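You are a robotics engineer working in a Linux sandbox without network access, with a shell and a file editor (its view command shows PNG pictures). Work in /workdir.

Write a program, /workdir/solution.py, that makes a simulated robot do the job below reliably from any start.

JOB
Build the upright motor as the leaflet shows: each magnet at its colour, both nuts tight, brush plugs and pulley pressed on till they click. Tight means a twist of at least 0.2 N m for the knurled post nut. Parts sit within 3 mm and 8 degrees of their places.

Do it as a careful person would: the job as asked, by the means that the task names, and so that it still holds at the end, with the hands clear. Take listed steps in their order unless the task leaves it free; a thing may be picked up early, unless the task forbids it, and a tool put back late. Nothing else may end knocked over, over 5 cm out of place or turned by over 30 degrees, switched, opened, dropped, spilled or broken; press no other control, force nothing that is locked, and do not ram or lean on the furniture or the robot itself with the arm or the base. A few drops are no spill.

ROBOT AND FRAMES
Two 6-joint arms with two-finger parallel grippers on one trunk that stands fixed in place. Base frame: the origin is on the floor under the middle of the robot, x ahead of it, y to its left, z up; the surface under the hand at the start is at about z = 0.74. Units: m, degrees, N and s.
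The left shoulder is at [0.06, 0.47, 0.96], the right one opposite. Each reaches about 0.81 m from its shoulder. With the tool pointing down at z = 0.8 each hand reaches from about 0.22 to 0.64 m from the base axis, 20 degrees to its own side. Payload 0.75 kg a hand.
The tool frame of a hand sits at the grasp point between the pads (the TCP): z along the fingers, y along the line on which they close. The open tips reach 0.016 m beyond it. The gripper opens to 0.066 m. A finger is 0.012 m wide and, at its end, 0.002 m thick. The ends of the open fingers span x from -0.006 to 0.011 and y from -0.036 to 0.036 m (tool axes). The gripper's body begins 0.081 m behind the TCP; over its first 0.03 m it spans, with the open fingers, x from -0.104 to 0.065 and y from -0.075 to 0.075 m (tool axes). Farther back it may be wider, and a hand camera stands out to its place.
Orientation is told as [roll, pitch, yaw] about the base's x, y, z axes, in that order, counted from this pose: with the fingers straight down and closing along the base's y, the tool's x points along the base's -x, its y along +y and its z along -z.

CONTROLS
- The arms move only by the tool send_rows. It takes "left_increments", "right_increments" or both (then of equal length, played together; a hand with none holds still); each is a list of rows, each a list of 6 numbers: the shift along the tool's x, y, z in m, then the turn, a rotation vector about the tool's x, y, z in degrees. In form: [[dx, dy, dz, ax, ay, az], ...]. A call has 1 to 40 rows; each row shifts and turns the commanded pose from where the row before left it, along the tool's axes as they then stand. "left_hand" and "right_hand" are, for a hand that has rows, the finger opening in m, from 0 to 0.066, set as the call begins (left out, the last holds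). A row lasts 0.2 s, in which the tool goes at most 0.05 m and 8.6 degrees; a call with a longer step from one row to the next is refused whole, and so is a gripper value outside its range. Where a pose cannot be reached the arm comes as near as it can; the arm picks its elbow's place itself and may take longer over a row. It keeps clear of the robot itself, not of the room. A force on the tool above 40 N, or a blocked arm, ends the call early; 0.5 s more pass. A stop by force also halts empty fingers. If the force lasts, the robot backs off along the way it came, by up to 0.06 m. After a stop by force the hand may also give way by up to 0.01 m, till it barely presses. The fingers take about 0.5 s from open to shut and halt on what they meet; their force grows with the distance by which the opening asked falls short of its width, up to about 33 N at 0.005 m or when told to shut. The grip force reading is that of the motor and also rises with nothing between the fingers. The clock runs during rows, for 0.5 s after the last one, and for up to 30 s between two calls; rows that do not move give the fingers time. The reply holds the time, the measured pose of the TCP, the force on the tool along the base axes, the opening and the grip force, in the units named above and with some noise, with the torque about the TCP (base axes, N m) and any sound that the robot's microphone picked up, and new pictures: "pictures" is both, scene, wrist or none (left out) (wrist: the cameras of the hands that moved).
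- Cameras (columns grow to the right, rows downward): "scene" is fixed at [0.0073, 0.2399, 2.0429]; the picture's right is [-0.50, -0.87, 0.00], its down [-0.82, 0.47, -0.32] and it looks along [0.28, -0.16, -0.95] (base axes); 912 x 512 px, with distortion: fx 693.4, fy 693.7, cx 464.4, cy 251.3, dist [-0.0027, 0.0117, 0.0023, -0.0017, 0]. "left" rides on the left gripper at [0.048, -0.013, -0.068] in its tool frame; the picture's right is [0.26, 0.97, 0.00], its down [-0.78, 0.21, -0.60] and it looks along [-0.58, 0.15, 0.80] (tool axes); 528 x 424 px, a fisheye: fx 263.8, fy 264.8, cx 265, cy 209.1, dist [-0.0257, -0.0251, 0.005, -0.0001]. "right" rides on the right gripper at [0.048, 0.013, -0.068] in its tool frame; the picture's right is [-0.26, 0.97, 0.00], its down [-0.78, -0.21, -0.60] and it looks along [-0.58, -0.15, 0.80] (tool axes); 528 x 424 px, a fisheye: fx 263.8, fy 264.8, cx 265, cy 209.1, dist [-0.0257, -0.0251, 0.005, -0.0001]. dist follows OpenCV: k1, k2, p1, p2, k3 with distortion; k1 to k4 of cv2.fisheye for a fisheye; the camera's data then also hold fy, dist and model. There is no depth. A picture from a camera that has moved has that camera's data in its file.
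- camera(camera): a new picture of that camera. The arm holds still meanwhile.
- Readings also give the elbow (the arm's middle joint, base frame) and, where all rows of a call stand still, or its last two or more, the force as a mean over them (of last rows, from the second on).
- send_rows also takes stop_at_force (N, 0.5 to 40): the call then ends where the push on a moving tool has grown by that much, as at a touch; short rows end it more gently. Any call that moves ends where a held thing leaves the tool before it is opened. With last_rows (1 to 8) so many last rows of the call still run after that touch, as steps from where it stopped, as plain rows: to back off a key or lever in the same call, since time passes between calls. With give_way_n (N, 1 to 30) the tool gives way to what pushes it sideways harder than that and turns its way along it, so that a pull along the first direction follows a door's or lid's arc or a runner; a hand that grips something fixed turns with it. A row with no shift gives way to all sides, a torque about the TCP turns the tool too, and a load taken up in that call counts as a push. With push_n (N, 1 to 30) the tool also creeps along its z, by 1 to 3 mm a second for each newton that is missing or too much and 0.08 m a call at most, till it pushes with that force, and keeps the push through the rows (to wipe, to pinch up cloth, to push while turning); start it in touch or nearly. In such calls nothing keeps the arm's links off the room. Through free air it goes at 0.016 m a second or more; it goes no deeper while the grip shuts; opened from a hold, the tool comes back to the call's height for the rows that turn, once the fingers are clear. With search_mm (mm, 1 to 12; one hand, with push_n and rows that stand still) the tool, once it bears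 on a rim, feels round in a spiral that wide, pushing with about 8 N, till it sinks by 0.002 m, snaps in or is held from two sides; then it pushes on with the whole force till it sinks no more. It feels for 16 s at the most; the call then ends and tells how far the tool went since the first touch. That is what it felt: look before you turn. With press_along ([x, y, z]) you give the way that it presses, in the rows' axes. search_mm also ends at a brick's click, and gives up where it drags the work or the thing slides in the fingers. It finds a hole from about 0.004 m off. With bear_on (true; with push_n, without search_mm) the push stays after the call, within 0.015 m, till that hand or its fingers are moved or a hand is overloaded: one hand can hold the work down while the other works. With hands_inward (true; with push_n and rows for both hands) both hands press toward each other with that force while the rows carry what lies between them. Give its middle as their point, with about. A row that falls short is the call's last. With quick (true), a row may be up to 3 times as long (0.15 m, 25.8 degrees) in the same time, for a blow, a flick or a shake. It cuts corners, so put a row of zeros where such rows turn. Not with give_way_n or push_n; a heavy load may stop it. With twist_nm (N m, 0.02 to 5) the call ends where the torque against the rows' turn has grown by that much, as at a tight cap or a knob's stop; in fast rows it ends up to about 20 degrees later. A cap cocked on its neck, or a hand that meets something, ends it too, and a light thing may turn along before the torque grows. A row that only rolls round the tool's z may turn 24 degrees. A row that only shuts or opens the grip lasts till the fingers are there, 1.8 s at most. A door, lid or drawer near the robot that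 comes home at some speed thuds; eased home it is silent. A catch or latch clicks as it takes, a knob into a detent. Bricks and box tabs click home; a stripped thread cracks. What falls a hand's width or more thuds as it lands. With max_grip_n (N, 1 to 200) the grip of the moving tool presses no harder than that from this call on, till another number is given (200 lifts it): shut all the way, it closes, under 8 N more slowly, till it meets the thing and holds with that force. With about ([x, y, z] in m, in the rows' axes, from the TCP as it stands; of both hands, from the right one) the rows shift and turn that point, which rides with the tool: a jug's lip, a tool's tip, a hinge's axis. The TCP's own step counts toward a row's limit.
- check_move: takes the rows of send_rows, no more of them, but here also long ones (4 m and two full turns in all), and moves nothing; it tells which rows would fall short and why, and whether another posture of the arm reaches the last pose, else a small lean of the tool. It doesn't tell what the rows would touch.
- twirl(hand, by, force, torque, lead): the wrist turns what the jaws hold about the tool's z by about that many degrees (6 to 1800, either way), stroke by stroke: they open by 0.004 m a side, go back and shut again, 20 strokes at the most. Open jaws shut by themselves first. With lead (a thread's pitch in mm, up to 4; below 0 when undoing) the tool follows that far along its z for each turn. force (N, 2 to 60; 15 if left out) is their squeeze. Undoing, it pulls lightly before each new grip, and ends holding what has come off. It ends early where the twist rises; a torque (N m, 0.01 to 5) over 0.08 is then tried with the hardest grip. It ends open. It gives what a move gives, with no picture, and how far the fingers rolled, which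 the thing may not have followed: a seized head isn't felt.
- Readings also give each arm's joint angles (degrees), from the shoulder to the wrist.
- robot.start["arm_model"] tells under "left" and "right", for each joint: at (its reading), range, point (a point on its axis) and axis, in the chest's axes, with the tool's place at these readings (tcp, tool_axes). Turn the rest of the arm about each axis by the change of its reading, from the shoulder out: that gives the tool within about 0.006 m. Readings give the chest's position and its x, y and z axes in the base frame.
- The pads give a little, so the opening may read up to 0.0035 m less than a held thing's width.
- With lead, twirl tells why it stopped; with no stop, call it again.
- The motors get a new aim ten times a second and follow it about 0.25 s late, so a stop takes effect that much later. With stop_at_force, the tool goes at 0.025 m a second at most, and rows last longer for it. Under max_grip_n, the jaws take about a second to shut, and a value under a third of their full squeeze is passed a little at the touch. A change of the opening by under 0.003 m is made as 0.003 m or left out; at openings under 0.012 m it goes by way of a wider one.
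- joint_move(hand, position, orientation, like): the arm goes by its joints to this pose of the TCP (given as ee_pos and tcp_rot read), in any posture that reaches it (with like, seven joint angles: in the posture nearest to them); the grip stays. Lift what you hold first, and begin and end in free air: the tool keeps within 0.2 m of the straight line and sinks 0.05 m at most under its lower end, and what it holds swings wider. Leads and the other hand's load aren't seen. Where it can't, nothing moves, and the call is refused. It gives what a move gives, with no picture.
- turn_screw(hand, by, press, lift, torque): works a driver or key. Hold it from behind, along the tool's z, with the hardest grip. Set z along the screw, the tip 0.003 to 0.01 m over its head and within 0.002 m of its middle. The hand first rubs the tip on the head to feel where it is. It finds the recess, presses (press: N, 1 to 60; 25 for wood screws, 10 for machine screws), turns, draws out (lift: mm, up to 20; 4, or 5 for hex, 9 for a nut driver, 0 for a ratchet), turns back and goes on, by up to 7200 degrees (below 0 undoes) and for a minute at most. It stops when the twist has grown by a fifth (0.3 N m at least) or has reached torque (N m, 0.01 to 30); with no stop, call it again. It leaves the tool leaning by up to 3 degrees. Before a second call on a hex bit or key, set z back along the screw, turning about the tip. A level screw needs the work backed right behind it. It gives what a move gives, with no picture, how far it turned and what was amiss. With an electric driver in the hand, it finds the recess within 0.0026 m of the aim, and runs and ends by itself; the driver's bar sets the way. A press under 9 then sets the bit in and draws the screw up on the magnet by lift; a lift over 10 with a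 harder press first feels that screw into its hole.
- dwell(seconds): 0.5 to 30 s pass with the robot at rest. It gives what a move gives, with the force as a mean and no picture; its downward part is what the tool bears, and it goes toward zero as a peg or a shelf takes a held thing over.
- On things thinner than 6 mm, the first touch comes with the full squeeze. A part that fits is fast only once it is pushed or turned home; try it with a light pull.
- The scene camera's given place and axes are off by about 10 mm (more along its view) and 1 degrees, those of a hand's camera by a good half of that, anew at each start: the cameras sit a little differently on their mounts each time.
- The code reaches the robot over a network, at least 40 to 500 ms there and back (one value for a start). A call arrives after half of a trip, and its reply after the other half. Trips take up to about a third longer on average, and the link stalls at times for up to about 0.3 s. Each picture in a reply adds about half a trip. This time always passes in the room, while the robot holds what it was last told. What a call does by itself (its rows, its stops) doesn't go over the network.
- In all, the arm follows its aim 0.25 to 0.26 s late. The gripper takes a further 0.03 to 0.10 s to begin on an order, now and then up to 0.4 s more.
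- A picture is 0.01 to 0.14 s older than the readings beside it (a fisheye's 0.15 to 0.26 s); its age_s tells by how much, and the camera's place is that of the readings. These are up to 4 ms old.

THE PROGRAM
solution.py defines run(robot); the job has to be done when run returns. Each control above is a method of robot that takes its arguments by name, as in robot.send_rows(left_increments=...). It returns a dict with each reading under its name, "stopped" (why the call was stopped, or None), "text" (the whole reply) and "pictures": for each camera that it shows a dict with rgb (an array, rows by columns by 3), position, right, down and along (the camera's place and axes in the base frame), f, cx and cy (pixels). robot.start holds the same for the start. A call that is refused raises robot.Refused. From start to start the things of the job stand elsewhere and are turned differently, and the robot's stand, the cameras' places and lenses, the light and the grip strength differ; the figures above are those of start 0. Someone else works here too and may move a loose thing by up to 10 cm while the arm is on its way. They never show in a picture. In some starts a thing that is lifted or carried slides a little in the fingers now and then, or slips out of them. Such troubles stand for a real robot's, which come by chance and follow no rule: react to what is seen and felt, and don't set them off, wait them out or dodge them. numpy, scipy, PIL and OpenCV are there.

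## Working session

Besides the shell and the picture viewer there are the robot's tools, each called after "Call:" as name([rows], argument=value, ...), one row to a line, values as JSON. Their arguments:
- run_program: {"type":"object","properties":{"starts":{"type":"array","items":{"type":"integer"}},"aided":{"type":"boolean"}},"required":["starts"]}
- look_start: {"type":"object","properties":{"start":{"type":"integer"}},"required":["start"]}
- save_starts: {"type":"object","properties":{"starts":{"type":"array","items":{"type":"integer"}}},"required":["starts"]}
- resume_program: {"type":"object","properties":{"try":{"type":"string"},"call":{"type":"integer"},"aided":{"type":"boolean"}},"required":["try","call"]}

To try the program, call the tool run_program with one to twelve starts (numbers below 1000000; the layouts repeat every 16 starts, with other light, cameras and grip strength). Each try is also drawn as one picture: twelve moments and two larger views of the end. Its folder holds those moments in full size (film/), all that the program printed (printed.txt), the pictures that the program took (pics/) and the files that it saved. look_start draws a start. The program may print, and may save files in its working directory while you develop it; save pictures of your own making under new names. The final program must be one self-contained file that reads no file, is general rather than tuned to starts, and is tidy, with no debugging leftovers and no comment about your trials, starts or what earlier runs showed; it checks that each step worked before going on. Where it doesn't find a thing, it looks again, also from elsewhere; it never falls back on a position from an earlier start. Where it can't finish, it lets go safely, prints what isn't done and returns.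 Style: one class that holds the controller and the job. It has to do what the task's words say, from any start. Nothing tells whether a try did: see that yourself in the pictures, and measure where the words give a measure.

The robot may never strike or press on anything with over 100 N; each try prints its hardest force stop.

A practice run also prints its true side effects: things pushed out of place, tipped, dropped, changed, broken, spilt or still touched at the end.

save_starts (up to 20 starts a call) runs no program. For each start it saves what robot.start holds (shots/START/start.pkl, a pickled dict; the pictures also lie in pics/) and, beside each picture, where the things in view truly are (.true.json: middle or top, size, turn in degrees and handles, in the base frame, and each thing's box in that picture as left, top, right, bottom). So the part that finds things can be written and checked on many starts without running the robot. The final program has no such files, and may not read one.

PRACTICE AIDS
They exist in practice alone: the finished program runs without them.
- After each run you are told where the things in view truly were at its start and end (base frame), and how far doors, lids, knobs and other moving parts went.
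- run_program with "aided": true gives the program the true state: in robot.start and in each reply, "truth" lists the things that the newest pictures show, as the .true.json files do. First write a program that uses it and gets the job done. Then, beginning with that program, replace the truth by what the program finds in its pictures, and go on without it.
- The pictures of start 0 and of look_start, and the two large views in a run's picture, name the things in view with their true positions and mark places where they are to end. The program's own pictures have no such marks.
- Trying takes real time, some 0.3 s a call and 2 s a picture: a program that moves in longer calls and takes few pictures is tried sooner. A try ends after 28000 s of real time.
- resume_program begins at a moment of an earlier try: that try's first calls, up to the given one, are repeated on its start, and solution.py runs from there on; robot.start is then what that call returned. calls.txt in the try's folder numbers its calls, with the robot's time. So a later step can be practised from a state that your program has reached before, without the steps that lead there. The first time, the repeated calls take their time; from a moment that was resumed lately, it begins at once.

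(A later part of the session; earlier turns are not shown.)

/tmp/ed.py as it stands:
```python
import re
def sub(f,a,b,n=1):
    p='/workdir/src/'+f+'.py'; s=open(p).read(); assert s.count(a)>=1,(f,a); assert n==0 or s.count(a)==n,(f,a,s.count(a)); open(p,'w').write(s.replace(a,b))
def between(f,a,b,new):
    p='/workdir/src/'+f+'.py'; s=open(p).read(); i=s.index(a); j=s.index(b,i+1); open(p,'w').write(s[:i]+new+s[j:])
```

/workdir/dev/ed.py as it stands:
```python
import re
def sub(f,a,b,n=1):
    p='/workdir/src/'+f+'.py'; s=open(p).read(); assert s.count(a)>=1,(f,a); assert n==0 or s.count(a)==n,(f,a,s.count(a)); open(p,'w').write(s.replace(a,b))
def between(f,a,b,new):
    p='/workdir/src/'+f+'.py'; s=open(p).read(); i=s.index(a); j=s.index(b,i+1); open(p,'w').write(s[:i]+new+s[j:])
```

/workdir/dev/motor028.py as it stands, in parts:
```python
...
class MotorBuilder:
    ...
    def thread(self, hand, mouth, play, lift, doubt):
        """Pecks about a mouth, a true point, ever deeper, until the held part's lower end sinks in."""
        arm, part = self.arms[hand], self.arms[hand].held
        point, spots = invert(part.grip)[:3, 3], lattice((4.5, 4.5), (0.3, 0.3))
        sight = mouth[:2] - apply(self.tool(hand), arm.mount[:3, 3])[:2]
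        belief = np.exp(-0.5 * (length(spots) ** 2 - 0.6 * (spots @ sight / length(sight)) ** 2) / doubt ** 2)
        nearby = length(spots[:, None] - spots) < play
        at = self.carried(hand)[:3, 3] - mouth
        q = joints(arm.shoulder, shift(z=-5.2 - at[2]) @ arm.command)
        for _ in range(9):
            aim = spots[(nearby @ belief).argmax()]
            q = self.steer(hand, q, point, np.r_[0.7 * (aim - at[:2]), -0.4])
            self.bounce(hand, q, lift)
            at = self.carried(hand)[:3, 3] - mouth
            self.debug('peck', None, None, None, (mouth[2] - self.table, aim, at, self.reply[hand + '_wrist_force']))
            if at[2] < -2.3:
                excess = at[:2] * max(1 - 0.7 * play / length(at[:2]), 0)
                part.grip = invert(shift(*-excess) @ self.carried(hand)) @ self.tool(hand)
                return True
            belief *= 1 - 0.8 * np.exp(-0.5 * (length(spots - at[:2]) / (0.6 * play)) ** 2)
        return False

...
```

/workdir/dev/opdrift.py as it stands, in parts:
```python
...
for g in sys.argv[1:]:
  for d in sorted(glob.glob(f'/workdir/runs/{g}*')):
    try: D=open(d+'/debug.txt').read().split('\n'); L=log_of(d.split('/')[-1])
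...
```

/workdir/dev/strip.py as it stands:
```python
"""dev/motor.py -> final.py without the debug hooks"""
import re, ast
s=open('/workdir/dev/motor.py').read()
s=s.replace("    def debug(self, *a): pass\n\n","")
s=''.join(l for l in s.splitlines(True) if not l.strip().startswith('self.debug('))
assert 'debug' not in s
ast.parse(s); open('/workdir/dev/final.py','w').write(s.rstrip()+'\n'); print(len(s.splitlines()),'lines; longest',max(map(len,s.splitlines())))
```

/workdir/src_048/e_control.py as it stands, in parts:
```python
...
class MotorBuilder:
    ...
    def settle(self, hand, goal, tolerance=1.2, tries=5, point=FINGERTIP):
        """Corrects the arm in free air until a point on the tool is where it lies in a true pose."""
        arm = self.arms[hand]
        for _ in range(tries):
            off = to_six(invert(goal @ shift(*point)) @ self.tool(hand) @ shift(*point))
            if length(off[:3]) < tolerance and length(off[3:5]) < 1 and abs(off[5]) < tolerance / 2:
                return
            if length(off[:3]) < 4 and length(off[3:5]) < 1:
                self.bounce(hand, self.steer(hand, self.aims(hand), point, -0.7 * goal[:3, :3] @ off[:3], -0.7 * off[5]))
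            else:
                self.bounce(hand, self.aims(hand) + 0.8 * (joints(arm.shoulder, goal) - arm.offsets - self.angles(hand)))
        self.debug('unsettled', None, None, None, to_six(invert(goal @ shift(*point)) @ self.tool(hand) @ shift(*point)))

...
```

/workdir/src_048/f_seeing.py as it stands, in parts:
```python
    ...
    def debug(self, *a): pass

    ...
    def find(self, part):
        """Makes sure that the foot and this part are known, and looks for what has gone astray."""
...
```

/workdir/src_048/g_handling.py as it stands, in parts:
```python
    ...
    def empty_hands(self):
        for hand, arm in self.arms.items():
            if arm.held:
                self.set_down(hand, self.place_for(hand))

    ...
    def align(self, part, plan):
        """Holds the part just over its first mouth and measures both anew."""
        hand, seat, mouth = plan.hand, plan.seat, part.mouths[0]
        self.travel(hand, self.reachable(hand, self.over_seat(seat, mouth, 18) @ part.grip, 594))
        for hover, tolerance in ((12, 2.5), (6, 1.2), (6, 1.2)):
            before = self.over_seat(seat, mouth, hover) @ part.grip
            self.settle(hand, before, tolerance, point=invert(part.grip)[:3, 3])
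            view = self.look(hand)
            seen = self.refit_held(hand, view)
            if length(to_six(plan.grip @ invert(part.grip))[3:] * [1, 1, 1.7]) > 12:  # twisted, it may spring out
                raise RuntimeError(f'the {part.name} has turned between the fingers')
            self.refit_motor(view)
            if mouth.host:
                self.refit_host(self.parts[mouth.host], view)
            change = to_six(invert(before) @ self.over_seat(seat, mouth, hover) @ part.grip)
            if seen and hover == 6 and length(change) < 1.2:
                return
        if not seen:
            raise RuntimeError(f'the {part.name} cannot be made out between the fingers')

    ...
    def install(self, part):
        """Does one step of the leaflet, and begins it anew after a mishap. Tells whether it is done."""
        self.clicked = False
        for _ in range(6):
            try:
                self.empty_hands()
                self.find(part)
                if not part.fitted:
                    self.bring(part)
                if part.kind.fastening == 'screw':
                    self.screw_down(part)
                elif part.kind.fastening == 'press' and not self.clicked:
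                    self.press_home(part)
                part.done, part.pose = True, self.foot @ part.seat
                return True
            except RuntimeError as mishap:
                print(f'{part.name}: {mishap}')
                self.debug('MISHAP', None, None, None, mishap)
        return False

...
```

```bash
cd /workdir && cat > /tmp/e.py <<'E'
from ed import *
sub('g_handling','[1, 1, 1.7]','[1, 1, 1.2]')
sub('g_handling','''        for _ in range(6):
            try:
                self.empty_hands()
                self.find(part)''','''        for _ in range(9):
            try:
                self.empty_hands()
                self.find(part)''')
E
./py /tmp/e.py; ./build; for r in 209 211 214; do n=$(grep "MISHAP.*not between" runs/048_start$r/debug.txt | head -1 | cut -d' ' -f1); echo == $r $n; dev/g 048_start$r $((n-8)) $((n+16)) "shut|held|MISHAP|spotted|route|peck|at grasp" | cut -c1-125; done; grep -c . runs/048_start2*/debug.txt | tr '\n' ' '; grep -h "heard" runs/048_start2*/debug.txt | cut -d' ' -f3- | sort | uniq -c
```

```text
== 209 420
415 at grasp [0.56 0.57 -0.33 -0.31 -0.05 -0.04] 0.17 -1.68 50.0 [1.3, 1.2, 1.4]
416 shut 23.9 28.1 [-0.5, -1.4, 2.9]
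418 held sup 0.81 n 138 [-0.2 -0.03 0. 0.01 0. -0.02] loose [-0.19 -0.15 0.88] slide 0.0 False
419 stopped  6 (right hand): the held thing left the tool
420 MISHAP the right nut is not between the fingers any more
429 spotted sup 0.78 n 422 right nut 0.75 [-127.04 -125.48 6.25] 180.0
429 route right nut [('l', 3.8), ('l', 2.1), ('r', 1.2), ('r', 6.1)] 50.0 40.0 24.2
== 211 148
145 at grasp [0.94 -1.07 -0.04 0.15 0.06 -0.09] -0.12 -40.11 62.0 [1.3, -0.5, 2.5]
146 shut 35.0 32.8 [1.8, 0.1, 5.1]
147 stopped  7 (left hand): the held thing left the tool
148 MISHAP the armature is not between the fingers any more
157 spotted sup 0.37 n 463 armature 0.28 [-28.5 74.58 49.15] 0.0
157 spotted sup 0.68 n 594 armature 0.62 [-100.85 199.49 17.6] 90.0
157 route armature [('l', 3.9), ('l', 3.5)] 40.0 50.0 36
164 at grasp [-0.96 0.71 -0.24 -0.33 0.18 0.01] 0.8 -11.83 62.0 [-1.4, 2.5, 2.9]
== 214 301
298 at grasp [-0.25 0.84 -0.05 -0.35 0.1 0.28] 0.05 -3.18 49.9 [-1.5, 6.4, 1.5]
299 shut 23.2 32.9 [-0.4, 1.6, 3.5]
300 stopped  8 (left hand): the held thing left the tool
301 MISHAP the left nut is not between the fingers any more
310 spotted sup 0.90 n 378 left nut 0.84 [-156.34 -0.5 6.03] 0.0
310 route left nut [('l', 0.1), ('l', 0.8)] 10.0 10.01 24.2
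316 at grasp [-0.86 -0.06 -0.55 0.04 -0.26 0.01] 0.39 -2.33 49.9 [1.1, -0.4, 1.9]
317 shut 23.9 32.8 [-1.2, 3.4, 4.1]
runs/048_start208/debug.txt:388 runs/048_start209/debug.txt:454 runs/048_start210/debug.txt:389 runs/048_start211/debug.txt:428 runs/048_start212/debug.txt:396 runs/048_start213/debug.txt:434 runs/048_start214/debug.txt:431 runs/048_start215/debug.txt:427       1 pop
     25 snap
```

```bash
cd /workdir && cat > dev/effort.py <<'E'
"""effort.py RUNGLOBS: pecks / entries per part"""
import sys, glob, re, numpy as np
names='ring red blue arm col bri nutL nutR plugL plugR pul'.split(); print(' '*8,*['%-7s'%n for n in names])
for g in sys.argv[1:]:
  for d in sorted(glob.glob(f'/workdir/runs/{g}*')):
    try: L=open(d+'/debug.txt').read().split('\n')
    except: continue
    out=[]; p=e=m=0; last=None; top=None
    for l in L:
        w=l.split()
        if len(w)<2: continue
        if w[1]=='dry' and last in('host','foot','held'): e+=1
        if w[1]=='peck': p+=1
        if w[1]=='MISHAP': m+=1
        if w[1]=='DONE': out.append('%d/%d%s'%(p,e,'!'*m)); p=e=m=0
        if w[1] not in('unsettled','reach'): last=w[1]
    print('%-8s'%d.split('/')[-1].replace('_start',':'),*['%-7s'%o for o in out])
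E
./py dev/effort.py 042 043 045 048
```

```text
         ring    red     blue    arm     col     bri     nutL    nutR    plugL   plugR   pul    
042:113  3/1     1/1     1/1     3/1     2/1     3/1     4/1     2/1     1/1     1/1     2/1    
042:114  1/1     1/1     1/1     4/1!    2/1     3/1     1/1     1/1     1/1     4/1     2/1    
042:118  1/1     1/1     1/1     4/1     2/1     3/1     1/1     1/1     1/1     1/1!    1/1    
042:120  1/1     1/1     1/1     9/2     2/1     4/1     1/1!    1/1     2/1     1/1     1/1    
042:121  1/1     1/1     1/1     3/1     2/1     32/8!!  5/1     1/1     1/1     2/1     3/1    
042:123  1/1     1/1     1/1     3/1     2/1     3/1     1/1     1/1     4/1     2/1     1/1    
043:130  4/2     1/1     1/1     2/1     2/1     3/1     1/1     1/1     8/2     2/1     1/1    
043:135  1/1     1/1     1/1     10/2    2/1     3/1     1/1     1/1     1/1     8/2     1/1    
043:137 
043:140  1/1!    1/1     1/1     9/2     2/1     4/1     1/1     1/1!    1/1     1/1     1/1    
043:141  4/2     1/1     1/1     3/1     2/1     4/1     1/1     1/1     1/1    
043:142  1/1     1/1     1/1     2/1     2/1     19/3    1/1     1/1     1/1     2/1     1/1    
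045:150  1/1     1/1     1/1     3/1     2/1     3/1     1/1     1/1     5/1     1/1     1/1    
045:152  2/1     1/1     1/1     4/1     8/3     3/1     1/1     1/1     6/1     2/1     1/1    
045:154  3/1     1/1     2/2!!   7/1     2/1     3/1     1/1     1/1     1/1     1/1     1/1    
045:155  1/1     1/1     1/1     2/1     2/1     10/2    1/1     1/1     1/1     1/1     1/1    
045:156  1/1     1/1     1/1     8/2     2/1     7/1     5/1     1/1     1/1     1/1     1/1    
045:157  2/1     2/2     1/1     3/1     2/1     16/3    1/1     1/1     2/1     1/1     2/1!   
045:159  1/1     1/1     1/1     11/3    2/1     3/1     1/1     1/1     1/1     1/1     1/1    
045:173  1/1     1/1     1/1     3/1     2/1     4/1!    1/1     1/1     1/1     5/5!    1/1    
048:208  1/1     1/1     1/1     10/2    2/1     3/1     1/1     1/1     2/1     3/1     1/1    
048:209  1/1     6/2     1/1!    3/1     2/1     13/3    1/1     3/1!    1/1     1/1     2/1    
048:210  2/1     1/1     1/1     2/1     2/1     4/1     1/1     1/1     1/1     4/1     1/1    
048:211  1/1     1/1     1/1     2/1!    2/1!    16/3    1/1     1/1     1/1     1/1     1/1    
048:212  1/1     1/1     1/1     3/1     2/1     6/2!    1/1     1/1     1/1     2/1     1/1    
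048:213  1/1     1/1     1/1     9/3     2/1     17/3    1/1     1/1     1/1     1/1     2/1    
048:214  1/1     1/1!!!  1/1     3/1     2/1     3/1     1/1!    1/1     1/1!    5/1     1/1    
048:215  1/1     1/1     1/1     19/3!   2/1     4/1     1/1     1/1     2/1     1/1     1/1    
```

```bash
cd /workdir && cat dev/pecks2.py | head -30; for r in 048_start209 048_start211 048_start213; do echo == $r; awk '/DONE collar/{f=1} f; /DONE bridge/{exit}' runs/$r/debug.txt | grep -E "route|peck|lower|held|host" | sed 's/  */ /g; s/\[ /[/g; s/ \]/]/g; s/loose.*slide//; s/ sup / /' | cut -c1-100 | awk '{ if ($2=="peck") {gsub(/[][,]/,""); printf "%s p%s(%s %s %s) ", $1, $3, $6,$7,$8} else print "\n"$0 }' | grep -v '^$'; done
```

```text
"""per part and mouth: pecks needed; success against estimated offset"""
import re,glob,sys,numpy as np,collections
D=collections.defaultdict(list); N=collections.defaultdict(list)
for f in sorted(glob.glob('/workdir/runs/0[34]*/debug.txt')):
    if f.split('/')[3][:3] not in sys.argv[1:]: continue
    name=None; cnt=collections.Counter(); lean=0
    for l in open(f):
        w=l.split()
        if w[1]=='route': name=re.match(r'\d+ route ([a-z ]+) \[',l)[1].split()[-1]; lean=float(w[-2])
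        if w[1]=='peck':
            z=round(float(w[2])); v=[np.array(x.replace(',',' ').split(),float) for x in re.findall(r'\[([^\]]*)\]',l)]
            D[name,z//3].append((np.hypot(*v[1][:2]),v[1][2]<-2.3)); cnt[name,z//3]+=1
            if v[1][2]<-2.3: N[name,z//3].append(f'{cnt[name,z//3]}'+(f'({lean:.0f})' if cnt[name,z//3]>5 else '')); cnt[name,z//3]=0
for k in D:
    d=np.array(D[k]); print(k[0],k[1]*3,'|',*[f'{d[m,1].mean():.2f}/{m.sum()}' if m.any() else '-' for a,z in ((0,.6),(.6,1.1),(1.1,1.6),(1.6,2.2),(2.2,9)) for m in [(d[:,0]>=a)&(d[:,0]<z)]],'|',*N[k])
== 048_start209
256 route bridge [('r', 2.0), ('r', 3.7)] 30.0 29.97 28
267 held 0.89 n 206 [-1.24 0.15 -0. -0.24 -0.03 0.45]  0.0 False
271 held 0.86 n 208 [-0.01 -0.02 0. -0.24 -0.03 0.56]  -0.0 False
271 host 0.82 n 9 armature [-0.04 0.01 -0.01 -0.02 -0.68 -0.]
274 held 0.86 n 208 [0. 0.02 0. -0.2 -0.03 0.27]  -0.0 False
274 host 0.61 n 6 armature [-0. 0. 0. -0.08 -0.05 -0.]
280 held 0.86 n 208 [0.01 0.02 0. -0.13 -0.02 0.22]  -0.0 False
280 host 0.81 n 9 armature [0.01 -0.01 -0. 0.26 -0.01 -0.]
282 p112.49(0.79 0.38 -1.09) 283 p112.49(0.24 0.11 0.62) 284 p112.49(-0.4 -0.73 0.05) 
289 held 0.89 n 242 [-0.07 0.03 0. -0.64 -0.09 0.98]  -0.0 True
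289 host 0.98 n 5 armature [0.03 -0.02 -0. 0.42 0.8 -0.]
291 held 0.87 n 242 [0. 0.01 0. -0.03 0.06 0.12]  -0.0 True
291 host 0.98 n 17 armature [0.02 -0.01 0.01 0.03 0.15 -0.]
293 p112.47(-0.13 2.12 3.21) 294 p112.47(-0.44 -0.3 2.81) 295 p112.47(-1.19 -0.42 0.74) 296 p112.47(0.54 -1.6 2.58) 
300 held 0.87 n 242 [-0. 0. 0. 0.04 -0.03 -0.13]  -0.0 True
300 host 0.86 n 16 armature [0.02 -0.02 0.01 0.29 0.18 0.]
303 held 0.87 n 242 [-0. 0.01 0. -0.03 -0.03 0.]  -0.0 True
303 host 0.76 n 33 armature [0.06 -0.02 0.01 0.45 0.13 0.]
305 p112.47(0.98 0.85 0.92) 307 p112.47(0.5 -1.26 -3.25) 
308 lower 102.47 [0.51 -1.06 -0.79] [-1.0, -2.0, 2.5]
310 p99.47(2.58 1.6 2.36) 311 p99.47(-1.22 -0.97 -4.88) 
312 lower 94.97 [-1.02 -0.62 -2.17] [-1.2, -1.7, 0.7]
314 p91.97(0.67 0.11 0.44) 315 p91.97(-0.7 -0.28 -5.61) 
316 lower 71.97 [-0.16 -0.16 4.56] [-1.6, -3.7, 8.5]
== 048_start211
223 route bridge [('l', 1.3), ('l', 0.4)] 15.0 15.01 28
233 held 0.85 n 259 [0.11 0. -0. 0.2 0.01 -0.05]  -0.0 False
239 held 0.87 n 260 [-0.01 -0. 0. 0.08 0. -0.16]  -0.0 False
239 host 0.79 n 38 armature [0.05 -0.03 0.02 0.41 -0.32 -0.]
242 held 0.87 n 260 [-0. -0.01 0. 0.08 0.01 -0.09]  -0.0 False
242 host 0.75 n 39 armature [0.03 -0.02 0.02 0.39 -0.34 0.]
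244 p112.53(-0.54 -0.38 -4.94) 
245 lower 102.53 [-0.55 -0.94 -0.55] [-0.1, -1.6, 2.9]
247 p99.53(1.95 -1.47 0.26) 248 p99.53(1.39 -1.57 0.14) 249 p99.53(-0.03 0.35 0.43) 250 p99.53(0.33 -1.37 0.51) 251 p99.53(0.45 -1.28 0.42) 
256 held 0.87 n 261 [-0.01 -0. 0. 0.18 -0.04 -0.15]  -0.0 True
256 host 0.78 n 39 armature [0.02 -0.02 0.02 0.44 -0.29 0.]
260 held 0.89 n 260 [-0. -0. -0. 0.05 0.09 -0.06]  0.0 True
260 host 0.75 n 42 armature [0.02 -0.01 0.01 0.17 -0.49 -0.]
262 p112.51(-0.22 -0.12 -6.57) 
263 lower 102.51 [-0.71 -0.82 0.94] [0.3, -0.4, 2.0]
265 p99.51(2.45 -2.02 0.44) 266 p99.51(0.75 -1.15 0.33) 267 p99.51(-0.3 -1.05 0.39) 268 p99.51(0.64 1.39 0.76) 269 p99.51(-0.28 0.1 0.38) 270 p99.51(-0.34 -0.34 0.32) 
276 held 0.89 n 261 [-0. 0. 0. -0.02 -0.08 0.04]  -0.0 True
276 host 0.75 n 49 armature [0. -0.03 0.03 0.6 -0.27 0.]
279 held 0.91 n 260 [0.01 -0. 0. 0.03 0.04 -0.04]  -0.0 True
279 host 0.71 n 43 armature [0.04 -0.02 0.01 0.23 -0.38 0.]
281 p112.51(0.17 -1.3 -6.01) 
282 lower 102.51 [-1.26 -0.49 -1.25] [-0.4, 0.7, 0.8]
284 p99.51(0.37 -0.76 -4.61) 
285 lower 95.01 [-0.46 0.68 -2.56] [1.3, -1.6, 1.3]
287 p92.01(0.11 0.37 -3.74) 
288 lower 72.01 [0.15 0.41 2.97] [-2.7, 2.2, 5.9]
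== 048_start213
210 route bridge [('l', 0.6), ('l', 0.3)] 10.0 10.01 28
221 held 0.88 n 198 [0.06 -0.01 0. 0.14 0.03 0.18]  -0.0 False
228 held 0.88 n 200 [0.09 0. 0. 0.06 0.01 -0.06]  -0.0 False
228 host 0.00 n 0 armature [0.12 0.04 0.05 -0.2 0.03 0.]
231 held 0.88 n 200 [0.05 -0.01 0. 0.11 0.01 -0.08]  -0.0 False
231 host 0.00 n 0 armature [0.12 0.04 0.05 -0.2 0.03 0.]
234 p112.49(-0.28 -0.98 -6.69) 
235 lower 102.49 [-0.25 -0.29 1.12] [0.8, -1.2, 1.8]
237 p99.49(1.47 -3.22 1.09) 238 p99.49(1.7 -1.06 0.65) 239 p99.49(-0.26 0.63 0.56) 240 p99.49(0.95 -1.79 0.62) 241 p99.49(0.36 -0.76 0.94) 
246 held 0.89 n 202 [-0.11 -0.1 0. 1.03 0.22 -0.9]  0.0 True
246 host 0.00 n 0 armature [0.12 0.04 0.05 -0.2 0.03 0.]
250 held 0.88 n 204 [-0.02 -0.1 0. 0.92 0.06 -0.76]  0.0 True
250 host 0.00 n 0 armature [0.12 0.04 0.05 -0.2 0.03 0.]
252 held 0.77 n 250 [-0.14 -0.17 0. 1.29 -0.32 -1.13]  0.0 True
252 host 1.00 n 11 armature [-0. 0.01 -0.01 -0.17 0.07 0.]
254 p112.5(0.64 -0.76 0.02) 255 p112.5(-0.71 0.1 -2.47) 
256 lower 102.5 [0.26 -0.45 3.14] [-0.6, -0.3, 1.9]
258 p99.5(2.89 -2.92 1.16) 259 p99.5(0.12 -0.42 0.96) 260 p99.5(0.34 -0.78 0.95) 261 p99.5(-0.61 0.44 0.77) 262 p99.5(0.27 0.54 0.89) 263 p99.5(-0.14 1.13 0.91) 
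269 held 0.85 n 248 [0.07 0.04 0. 0.17 0.53 -0.12]  0.0 True
269 host 0.76 n 38 armature [-0.02 -0.02 0.02 0.34 0.01 0.]
275 held 0.85 n 248 [-0.06 -0.01 0. 0. 0.03 -0.01]  0.0 True
275 host 0.69 n 44 armature [0.02 -0.03 0.03 0.56 0.19 -0.]
278 held 0.86 n 248 [0.04 0. 0. 0.03 -0.06 -0.03]  0.0 True
278 host 0.74 n 43 armature [0.02 -0.04 0.03 0.71 0.12 0.]
280 p112.51(0.75 0.44 -3.17) 
281 lower 102.51 [0.04 -0.43 0.15] [0.8, -0.2, 2.0]
283 p99.51(0.46 -0.5 -4.53) 
284 lower 95.01 [-0.42 0.06 -2.13] [1.1, -1.5, 1.3]
286 p92.01(-0.42 -0.08 -3.42) 
287 lower 72.01 [0.19 -0.33 3.71] [1.6, -1.4, 9.6]
```

```bash
cd /workdir && ./build && ./py dev/strip.py && (python3 -m pyflakes dev/final.py || true) 2>&1 | head; awk 'length>125{print FILENAME":"FNR": "length}' dev/final.py | wc -l;  awk 'length>125{print FNR": "$0}' dev/final.py; python3 - <<'E'
import ast,re
s=open('/workdir/dev/final.py').read(); t=ast.parse(s)
names=[n.name for n in ast.walk(t) if isinstance(n,ast.FunctionDef)]+[x.id for n in t.body if isinstance(n,ast.Assign) for tg in n.targets for x in ast.walk(tg) if isinstance(x,ast.Name)]
print('unused:',[n for n in names if len(re.findall(r'\b'+n+r'\b',s))<2])
for f in ast.walk(t):
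    if isinstance(f,ast.FunctionDef):
        st={n.id for n in ast.walk(f) if isinstance(n,ast.Name) and isinstance(n.ctx,ast.Store)}|{a.arg for a in f.args.args}; ld={n.id for n in ast.walk(f) if isinstance(n,ast.Name) and isinstance(n.ctx,ast.Load)}
        if st-ld-{'_','self'}: print(f.name,st-ld-{'_','self'})
E
```

```text
1785 lines; longest 145
python3.13: No module named pyflakes
15
180:         holes=[(*flat(x, y), r) for x, y, r in solid.holes], corners=[(flat(*at), a + yaw, b + yaw) for at, a, b in solid.corners],
605:                  spare_holds=[(28, (side * x, 0, 1.7), swing) for side in (1, -1) for x, swing in ((22, 0), (45, 0), (48, 10), (48, -10))],
615:                   prism(14.1, 9.6, 11.3, edges='bottom sides', step=1.2), prism(13.5, 11.3, 12, bore=2.7, edges='top', step=1.2)],
673:     leans = [side * lean for side in (1, -1) for lean in (35, 40, 45, 50, *range(60, 141, 10))] if toppled else range(-55, 56, 5)
678:         grip = at @ turn('z', bearing + roll + swing) @ turn('x', skew) @ turn('y', -lean) @ POINTING_DOWN @ shift(*[0, 0, depth] - FINGERTIP)
719:     return sorted(views, key=lambda view: -in_sight(view, points, others).mean() ** 2 / length(view.camera[:3, 3] - pose[:3, 3]))
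731:     return np.max([np.where(within(solid, apply(invert(pose), points)[:, :2] - solid.at, -0.5), pose[2, 3] + solid.high, points[:, 2])
765:         pose = fit(views, kind.body, pose, spread, others, frame=shift(*apply(pose, kind.middle)), reaches=(6, 5, 4, 3, 2)).pose
789:     """The cost of watching a held part from so low that distances are hard to tell, or from so high that it hides its mouth."""
1055:                 + (np.maximum(40 - q[..., 4], 0) / 15) ** 2 + (q[..., 5] / 130) ** 2 + 7.5 * (1 + tools[..., 2, 2]) + 30 * tools[..., 2, 1] ** 2)
1182:         poses = equivalents(part.kind, places if places and self.on_motor(part.home) else [part.home, *places]).reshape(-1, 4, 4)
1239:         """Pictures of this arm's side of the table. Those that show the foot tell how far the joints lie from their readings."""
1240:         round_foot = [((0, 0), 235, 0, 35, 50), ((0, 0), 235, 0, 35, -50), ((0, 0), 240, -20, 45, 0), ((0, 0), 240, 20, 25, 0)]
1281:             poses = [shift(*corner, self.table) @ pose for rest in rests for pose in likely_places(plan_at, free, kind, rest)]
1349:                 if length(skin.mean(0) - view.camera[:3, 3]) < 260 and in_sight(view, skin, self.scenery(other)).mean() > 0.8:
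unused: ['__init__']
```

```bash
cd /workdir && ls && ./build && ./py dev/strip.py && awk 'length>125 {print FILENAME": "FNR": "length}' dev/final.py src/*.py
```

```text
build
dev
pics
py
runs
shots
show
solution.py
src
src_026
src_038
src_042
src_043
src_045
src_048
start0
v
1785 lines; longest 145
dev/final.py: 180: 131
dev/final.py: 605: 139
dev/final.py: 615: 130
dev/final.py: 673: 129
dev/final.py: 678: 142
dev/final.py: 719: 129
dev/final.py: 731: 134
dev/final.py: 765: 128
dev/final.py: 789: 128
dev/final.py: 1055: 145
dev/final.py: 1182: 129
dev/final.py: 1239: 129
dev/final.py: 1240: 127
dev/final.py: 1281: 126
dev/final.py: 1349: 126
src/b_shapes.py: 76: 131
src/d_parts.py: 62: 139
src/d_parts.py: 72: 130
src/d_parts.py: 130: 129
src/d_parts.py: 135: 142
src/d_parts.py: 176: 129
src/d_parts.py: 188: 134
src/d_parts.py: 222: 128
src/e_control.py: 15: 128
src/e_control.py: 127: 156
src/e_control.py: 285: 145
src/e_control.py: 374: 249
src/e_control.py: 413: 129
src/f_seeing.py: 59: 129
src/f_seeing.py: 60: 127
src/f_seeing.py: 101: 126
src/f_seeing.py: 107: 148
src/f_seeing.py: 119: 153
src/f_seeing.py: 172: 126
src/g_handling.py: 27: 187
src/g_handling.py: 42: 137
src/g_handling.py: 131: 137
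src/g_handling.py: 144: 148
src/g_handling.py: 154: 140
src/g_handling.py: 208: 144
src/g_handling.py: 211: 133
src/g_handling.py: 264: 158
src/g_handling.py: 268: 171
```

```bash
cd /workdir && awk 'length>125 {print FNR": "$0}' dev/final.py; cat dev/strip.py; cat dev/ed.py; cat build; wc -l src/*.py
```

```text
180:         holes=[(*flat(x, y), r) for x, y, r in solid.holes], corners=[(flat(*at), a + yaw, b + yaw) for at, a, b in solid.corners],
605:                  spare_holds=[(28, (side * x, 0, 1.7), swing) for side in (1, -1) for x, swing in ((22, 0), (45, 0), (48, 10), (48, -10))],
615:                   prism(14.1, 9.6, 11.3, edges='bottom sides', step=1.2), prism(13.5, 11.3, 12, bore=2.7, edges='top', step=1.2)],
673:     leans = [side * lean for side in (1, -1) for lean in (35, 40, 45, 50, *range(60, 141, 10))] if toppled else range(-55, 56, 5)
678:         grip = at @ turn('z', bearing + roll + swing) @ turn('x', skew) @ turn('y', -lean) @ POINTING_DOWN @ shift(*[0, 0, depth] - FINGERTIP)
719:     return sorted(views, key=lambda view: -in_sight(view, points, others).mean() ** 2 / length(view.camera[:3, 3] - pose[:3, 3]))
731:     return np.max([np.where(within(solid, apply(invert(pose), points)[:, :2] - solid.at, -0.5), pose[2, 3] + solid.high, points[:, 2])
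765:         pose = fit(views, kind.body, pose, spread, others, frame=shift(*apply(pose, kind.middle)), reaches=(6, 5, 4, 3, 2)).pose
789:     """The cost of watching a held part from so low that distances are hard to tell, or from so high that it hides its mouth."""
1055:                 + (np.maximum(40 - q[..., 4], 0) / 15) ** 2 + (q[..., 5] / 130) ** 2 + 7.5 * (1 + tools[..., 2, 2]) + 30 * tools[..., 2, 1] ** 2)
1182:         poses = equivalents(part.kind, places if places and self.on_motor(part.home) else [part.home, *places]).reshape(-1, 4, 4)
1239:         """Pictures of this arm's side of the table. Those that show the foot tell how far the joints lie from their readings."""
1240:         round_foot = [((0, 0), 235, 0, 35, 50), ((0, 0), 235, 0, 35, -50), ((0, 0), 240, -20, 45, 0), ((0, 0), 240, 20, 25, 0)]
1281:             poses = [shift(*corner, self.table) @ pose for rest in rests for pose in likely_places(plan_at, free, kind, rest)]
1349:                 if length(skin.mean(0) - view.camera[:3, 3]) < 260 and in_sight(view, skin, self.scenery(other)).mean() > 0.8:
"""dev/motor.py -> final.py without the debug hooks"""
import re, ast
s=open('/workdir/dev/motor.py').read()
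s=s.replace("    def debug(self, *a): pass\n\n","")
s=''.join(l for l in s.splitlines(True) if not l.strip().startswith('self.debug('))
assert 'debug' not in s
ast.parse(s); open('/workdir/dev/final.py','w').write(s.rstrip()+'\n'); print(len(s.splitlines()),'lines; longest',max(map(len,s.splitlines())))
import re
def sub(f,a,b,n=1):
    p='/workdir/src/'+f+'.py'; s=open(p).read(); assert s.count(a)>=1,(f,a); assert n==0 or s.count(a)==n,(f,a,s.count(a)); open(p,'w').write(s.replace(a,b))
def between(f,a,b,new):
    p='/workdir/src/'+f+'.py'; s=open(p).read(); i=s.index(a); j=s.index(b,i+1); open(p,'w').write(s[:i]+new+s[j:])
#!/bin/bash
cd /workdir; cat src/[a-z]_*.py > dev/motor.py
   104 src/a_geometry.py
   190 src/b_shapes.py
   249 src/c_vision.py
   231 src/d_parts.py
   415 src/e_control.py
   277 src/f_seeing.py
   351 src/g_handling.py
  1817 total
```

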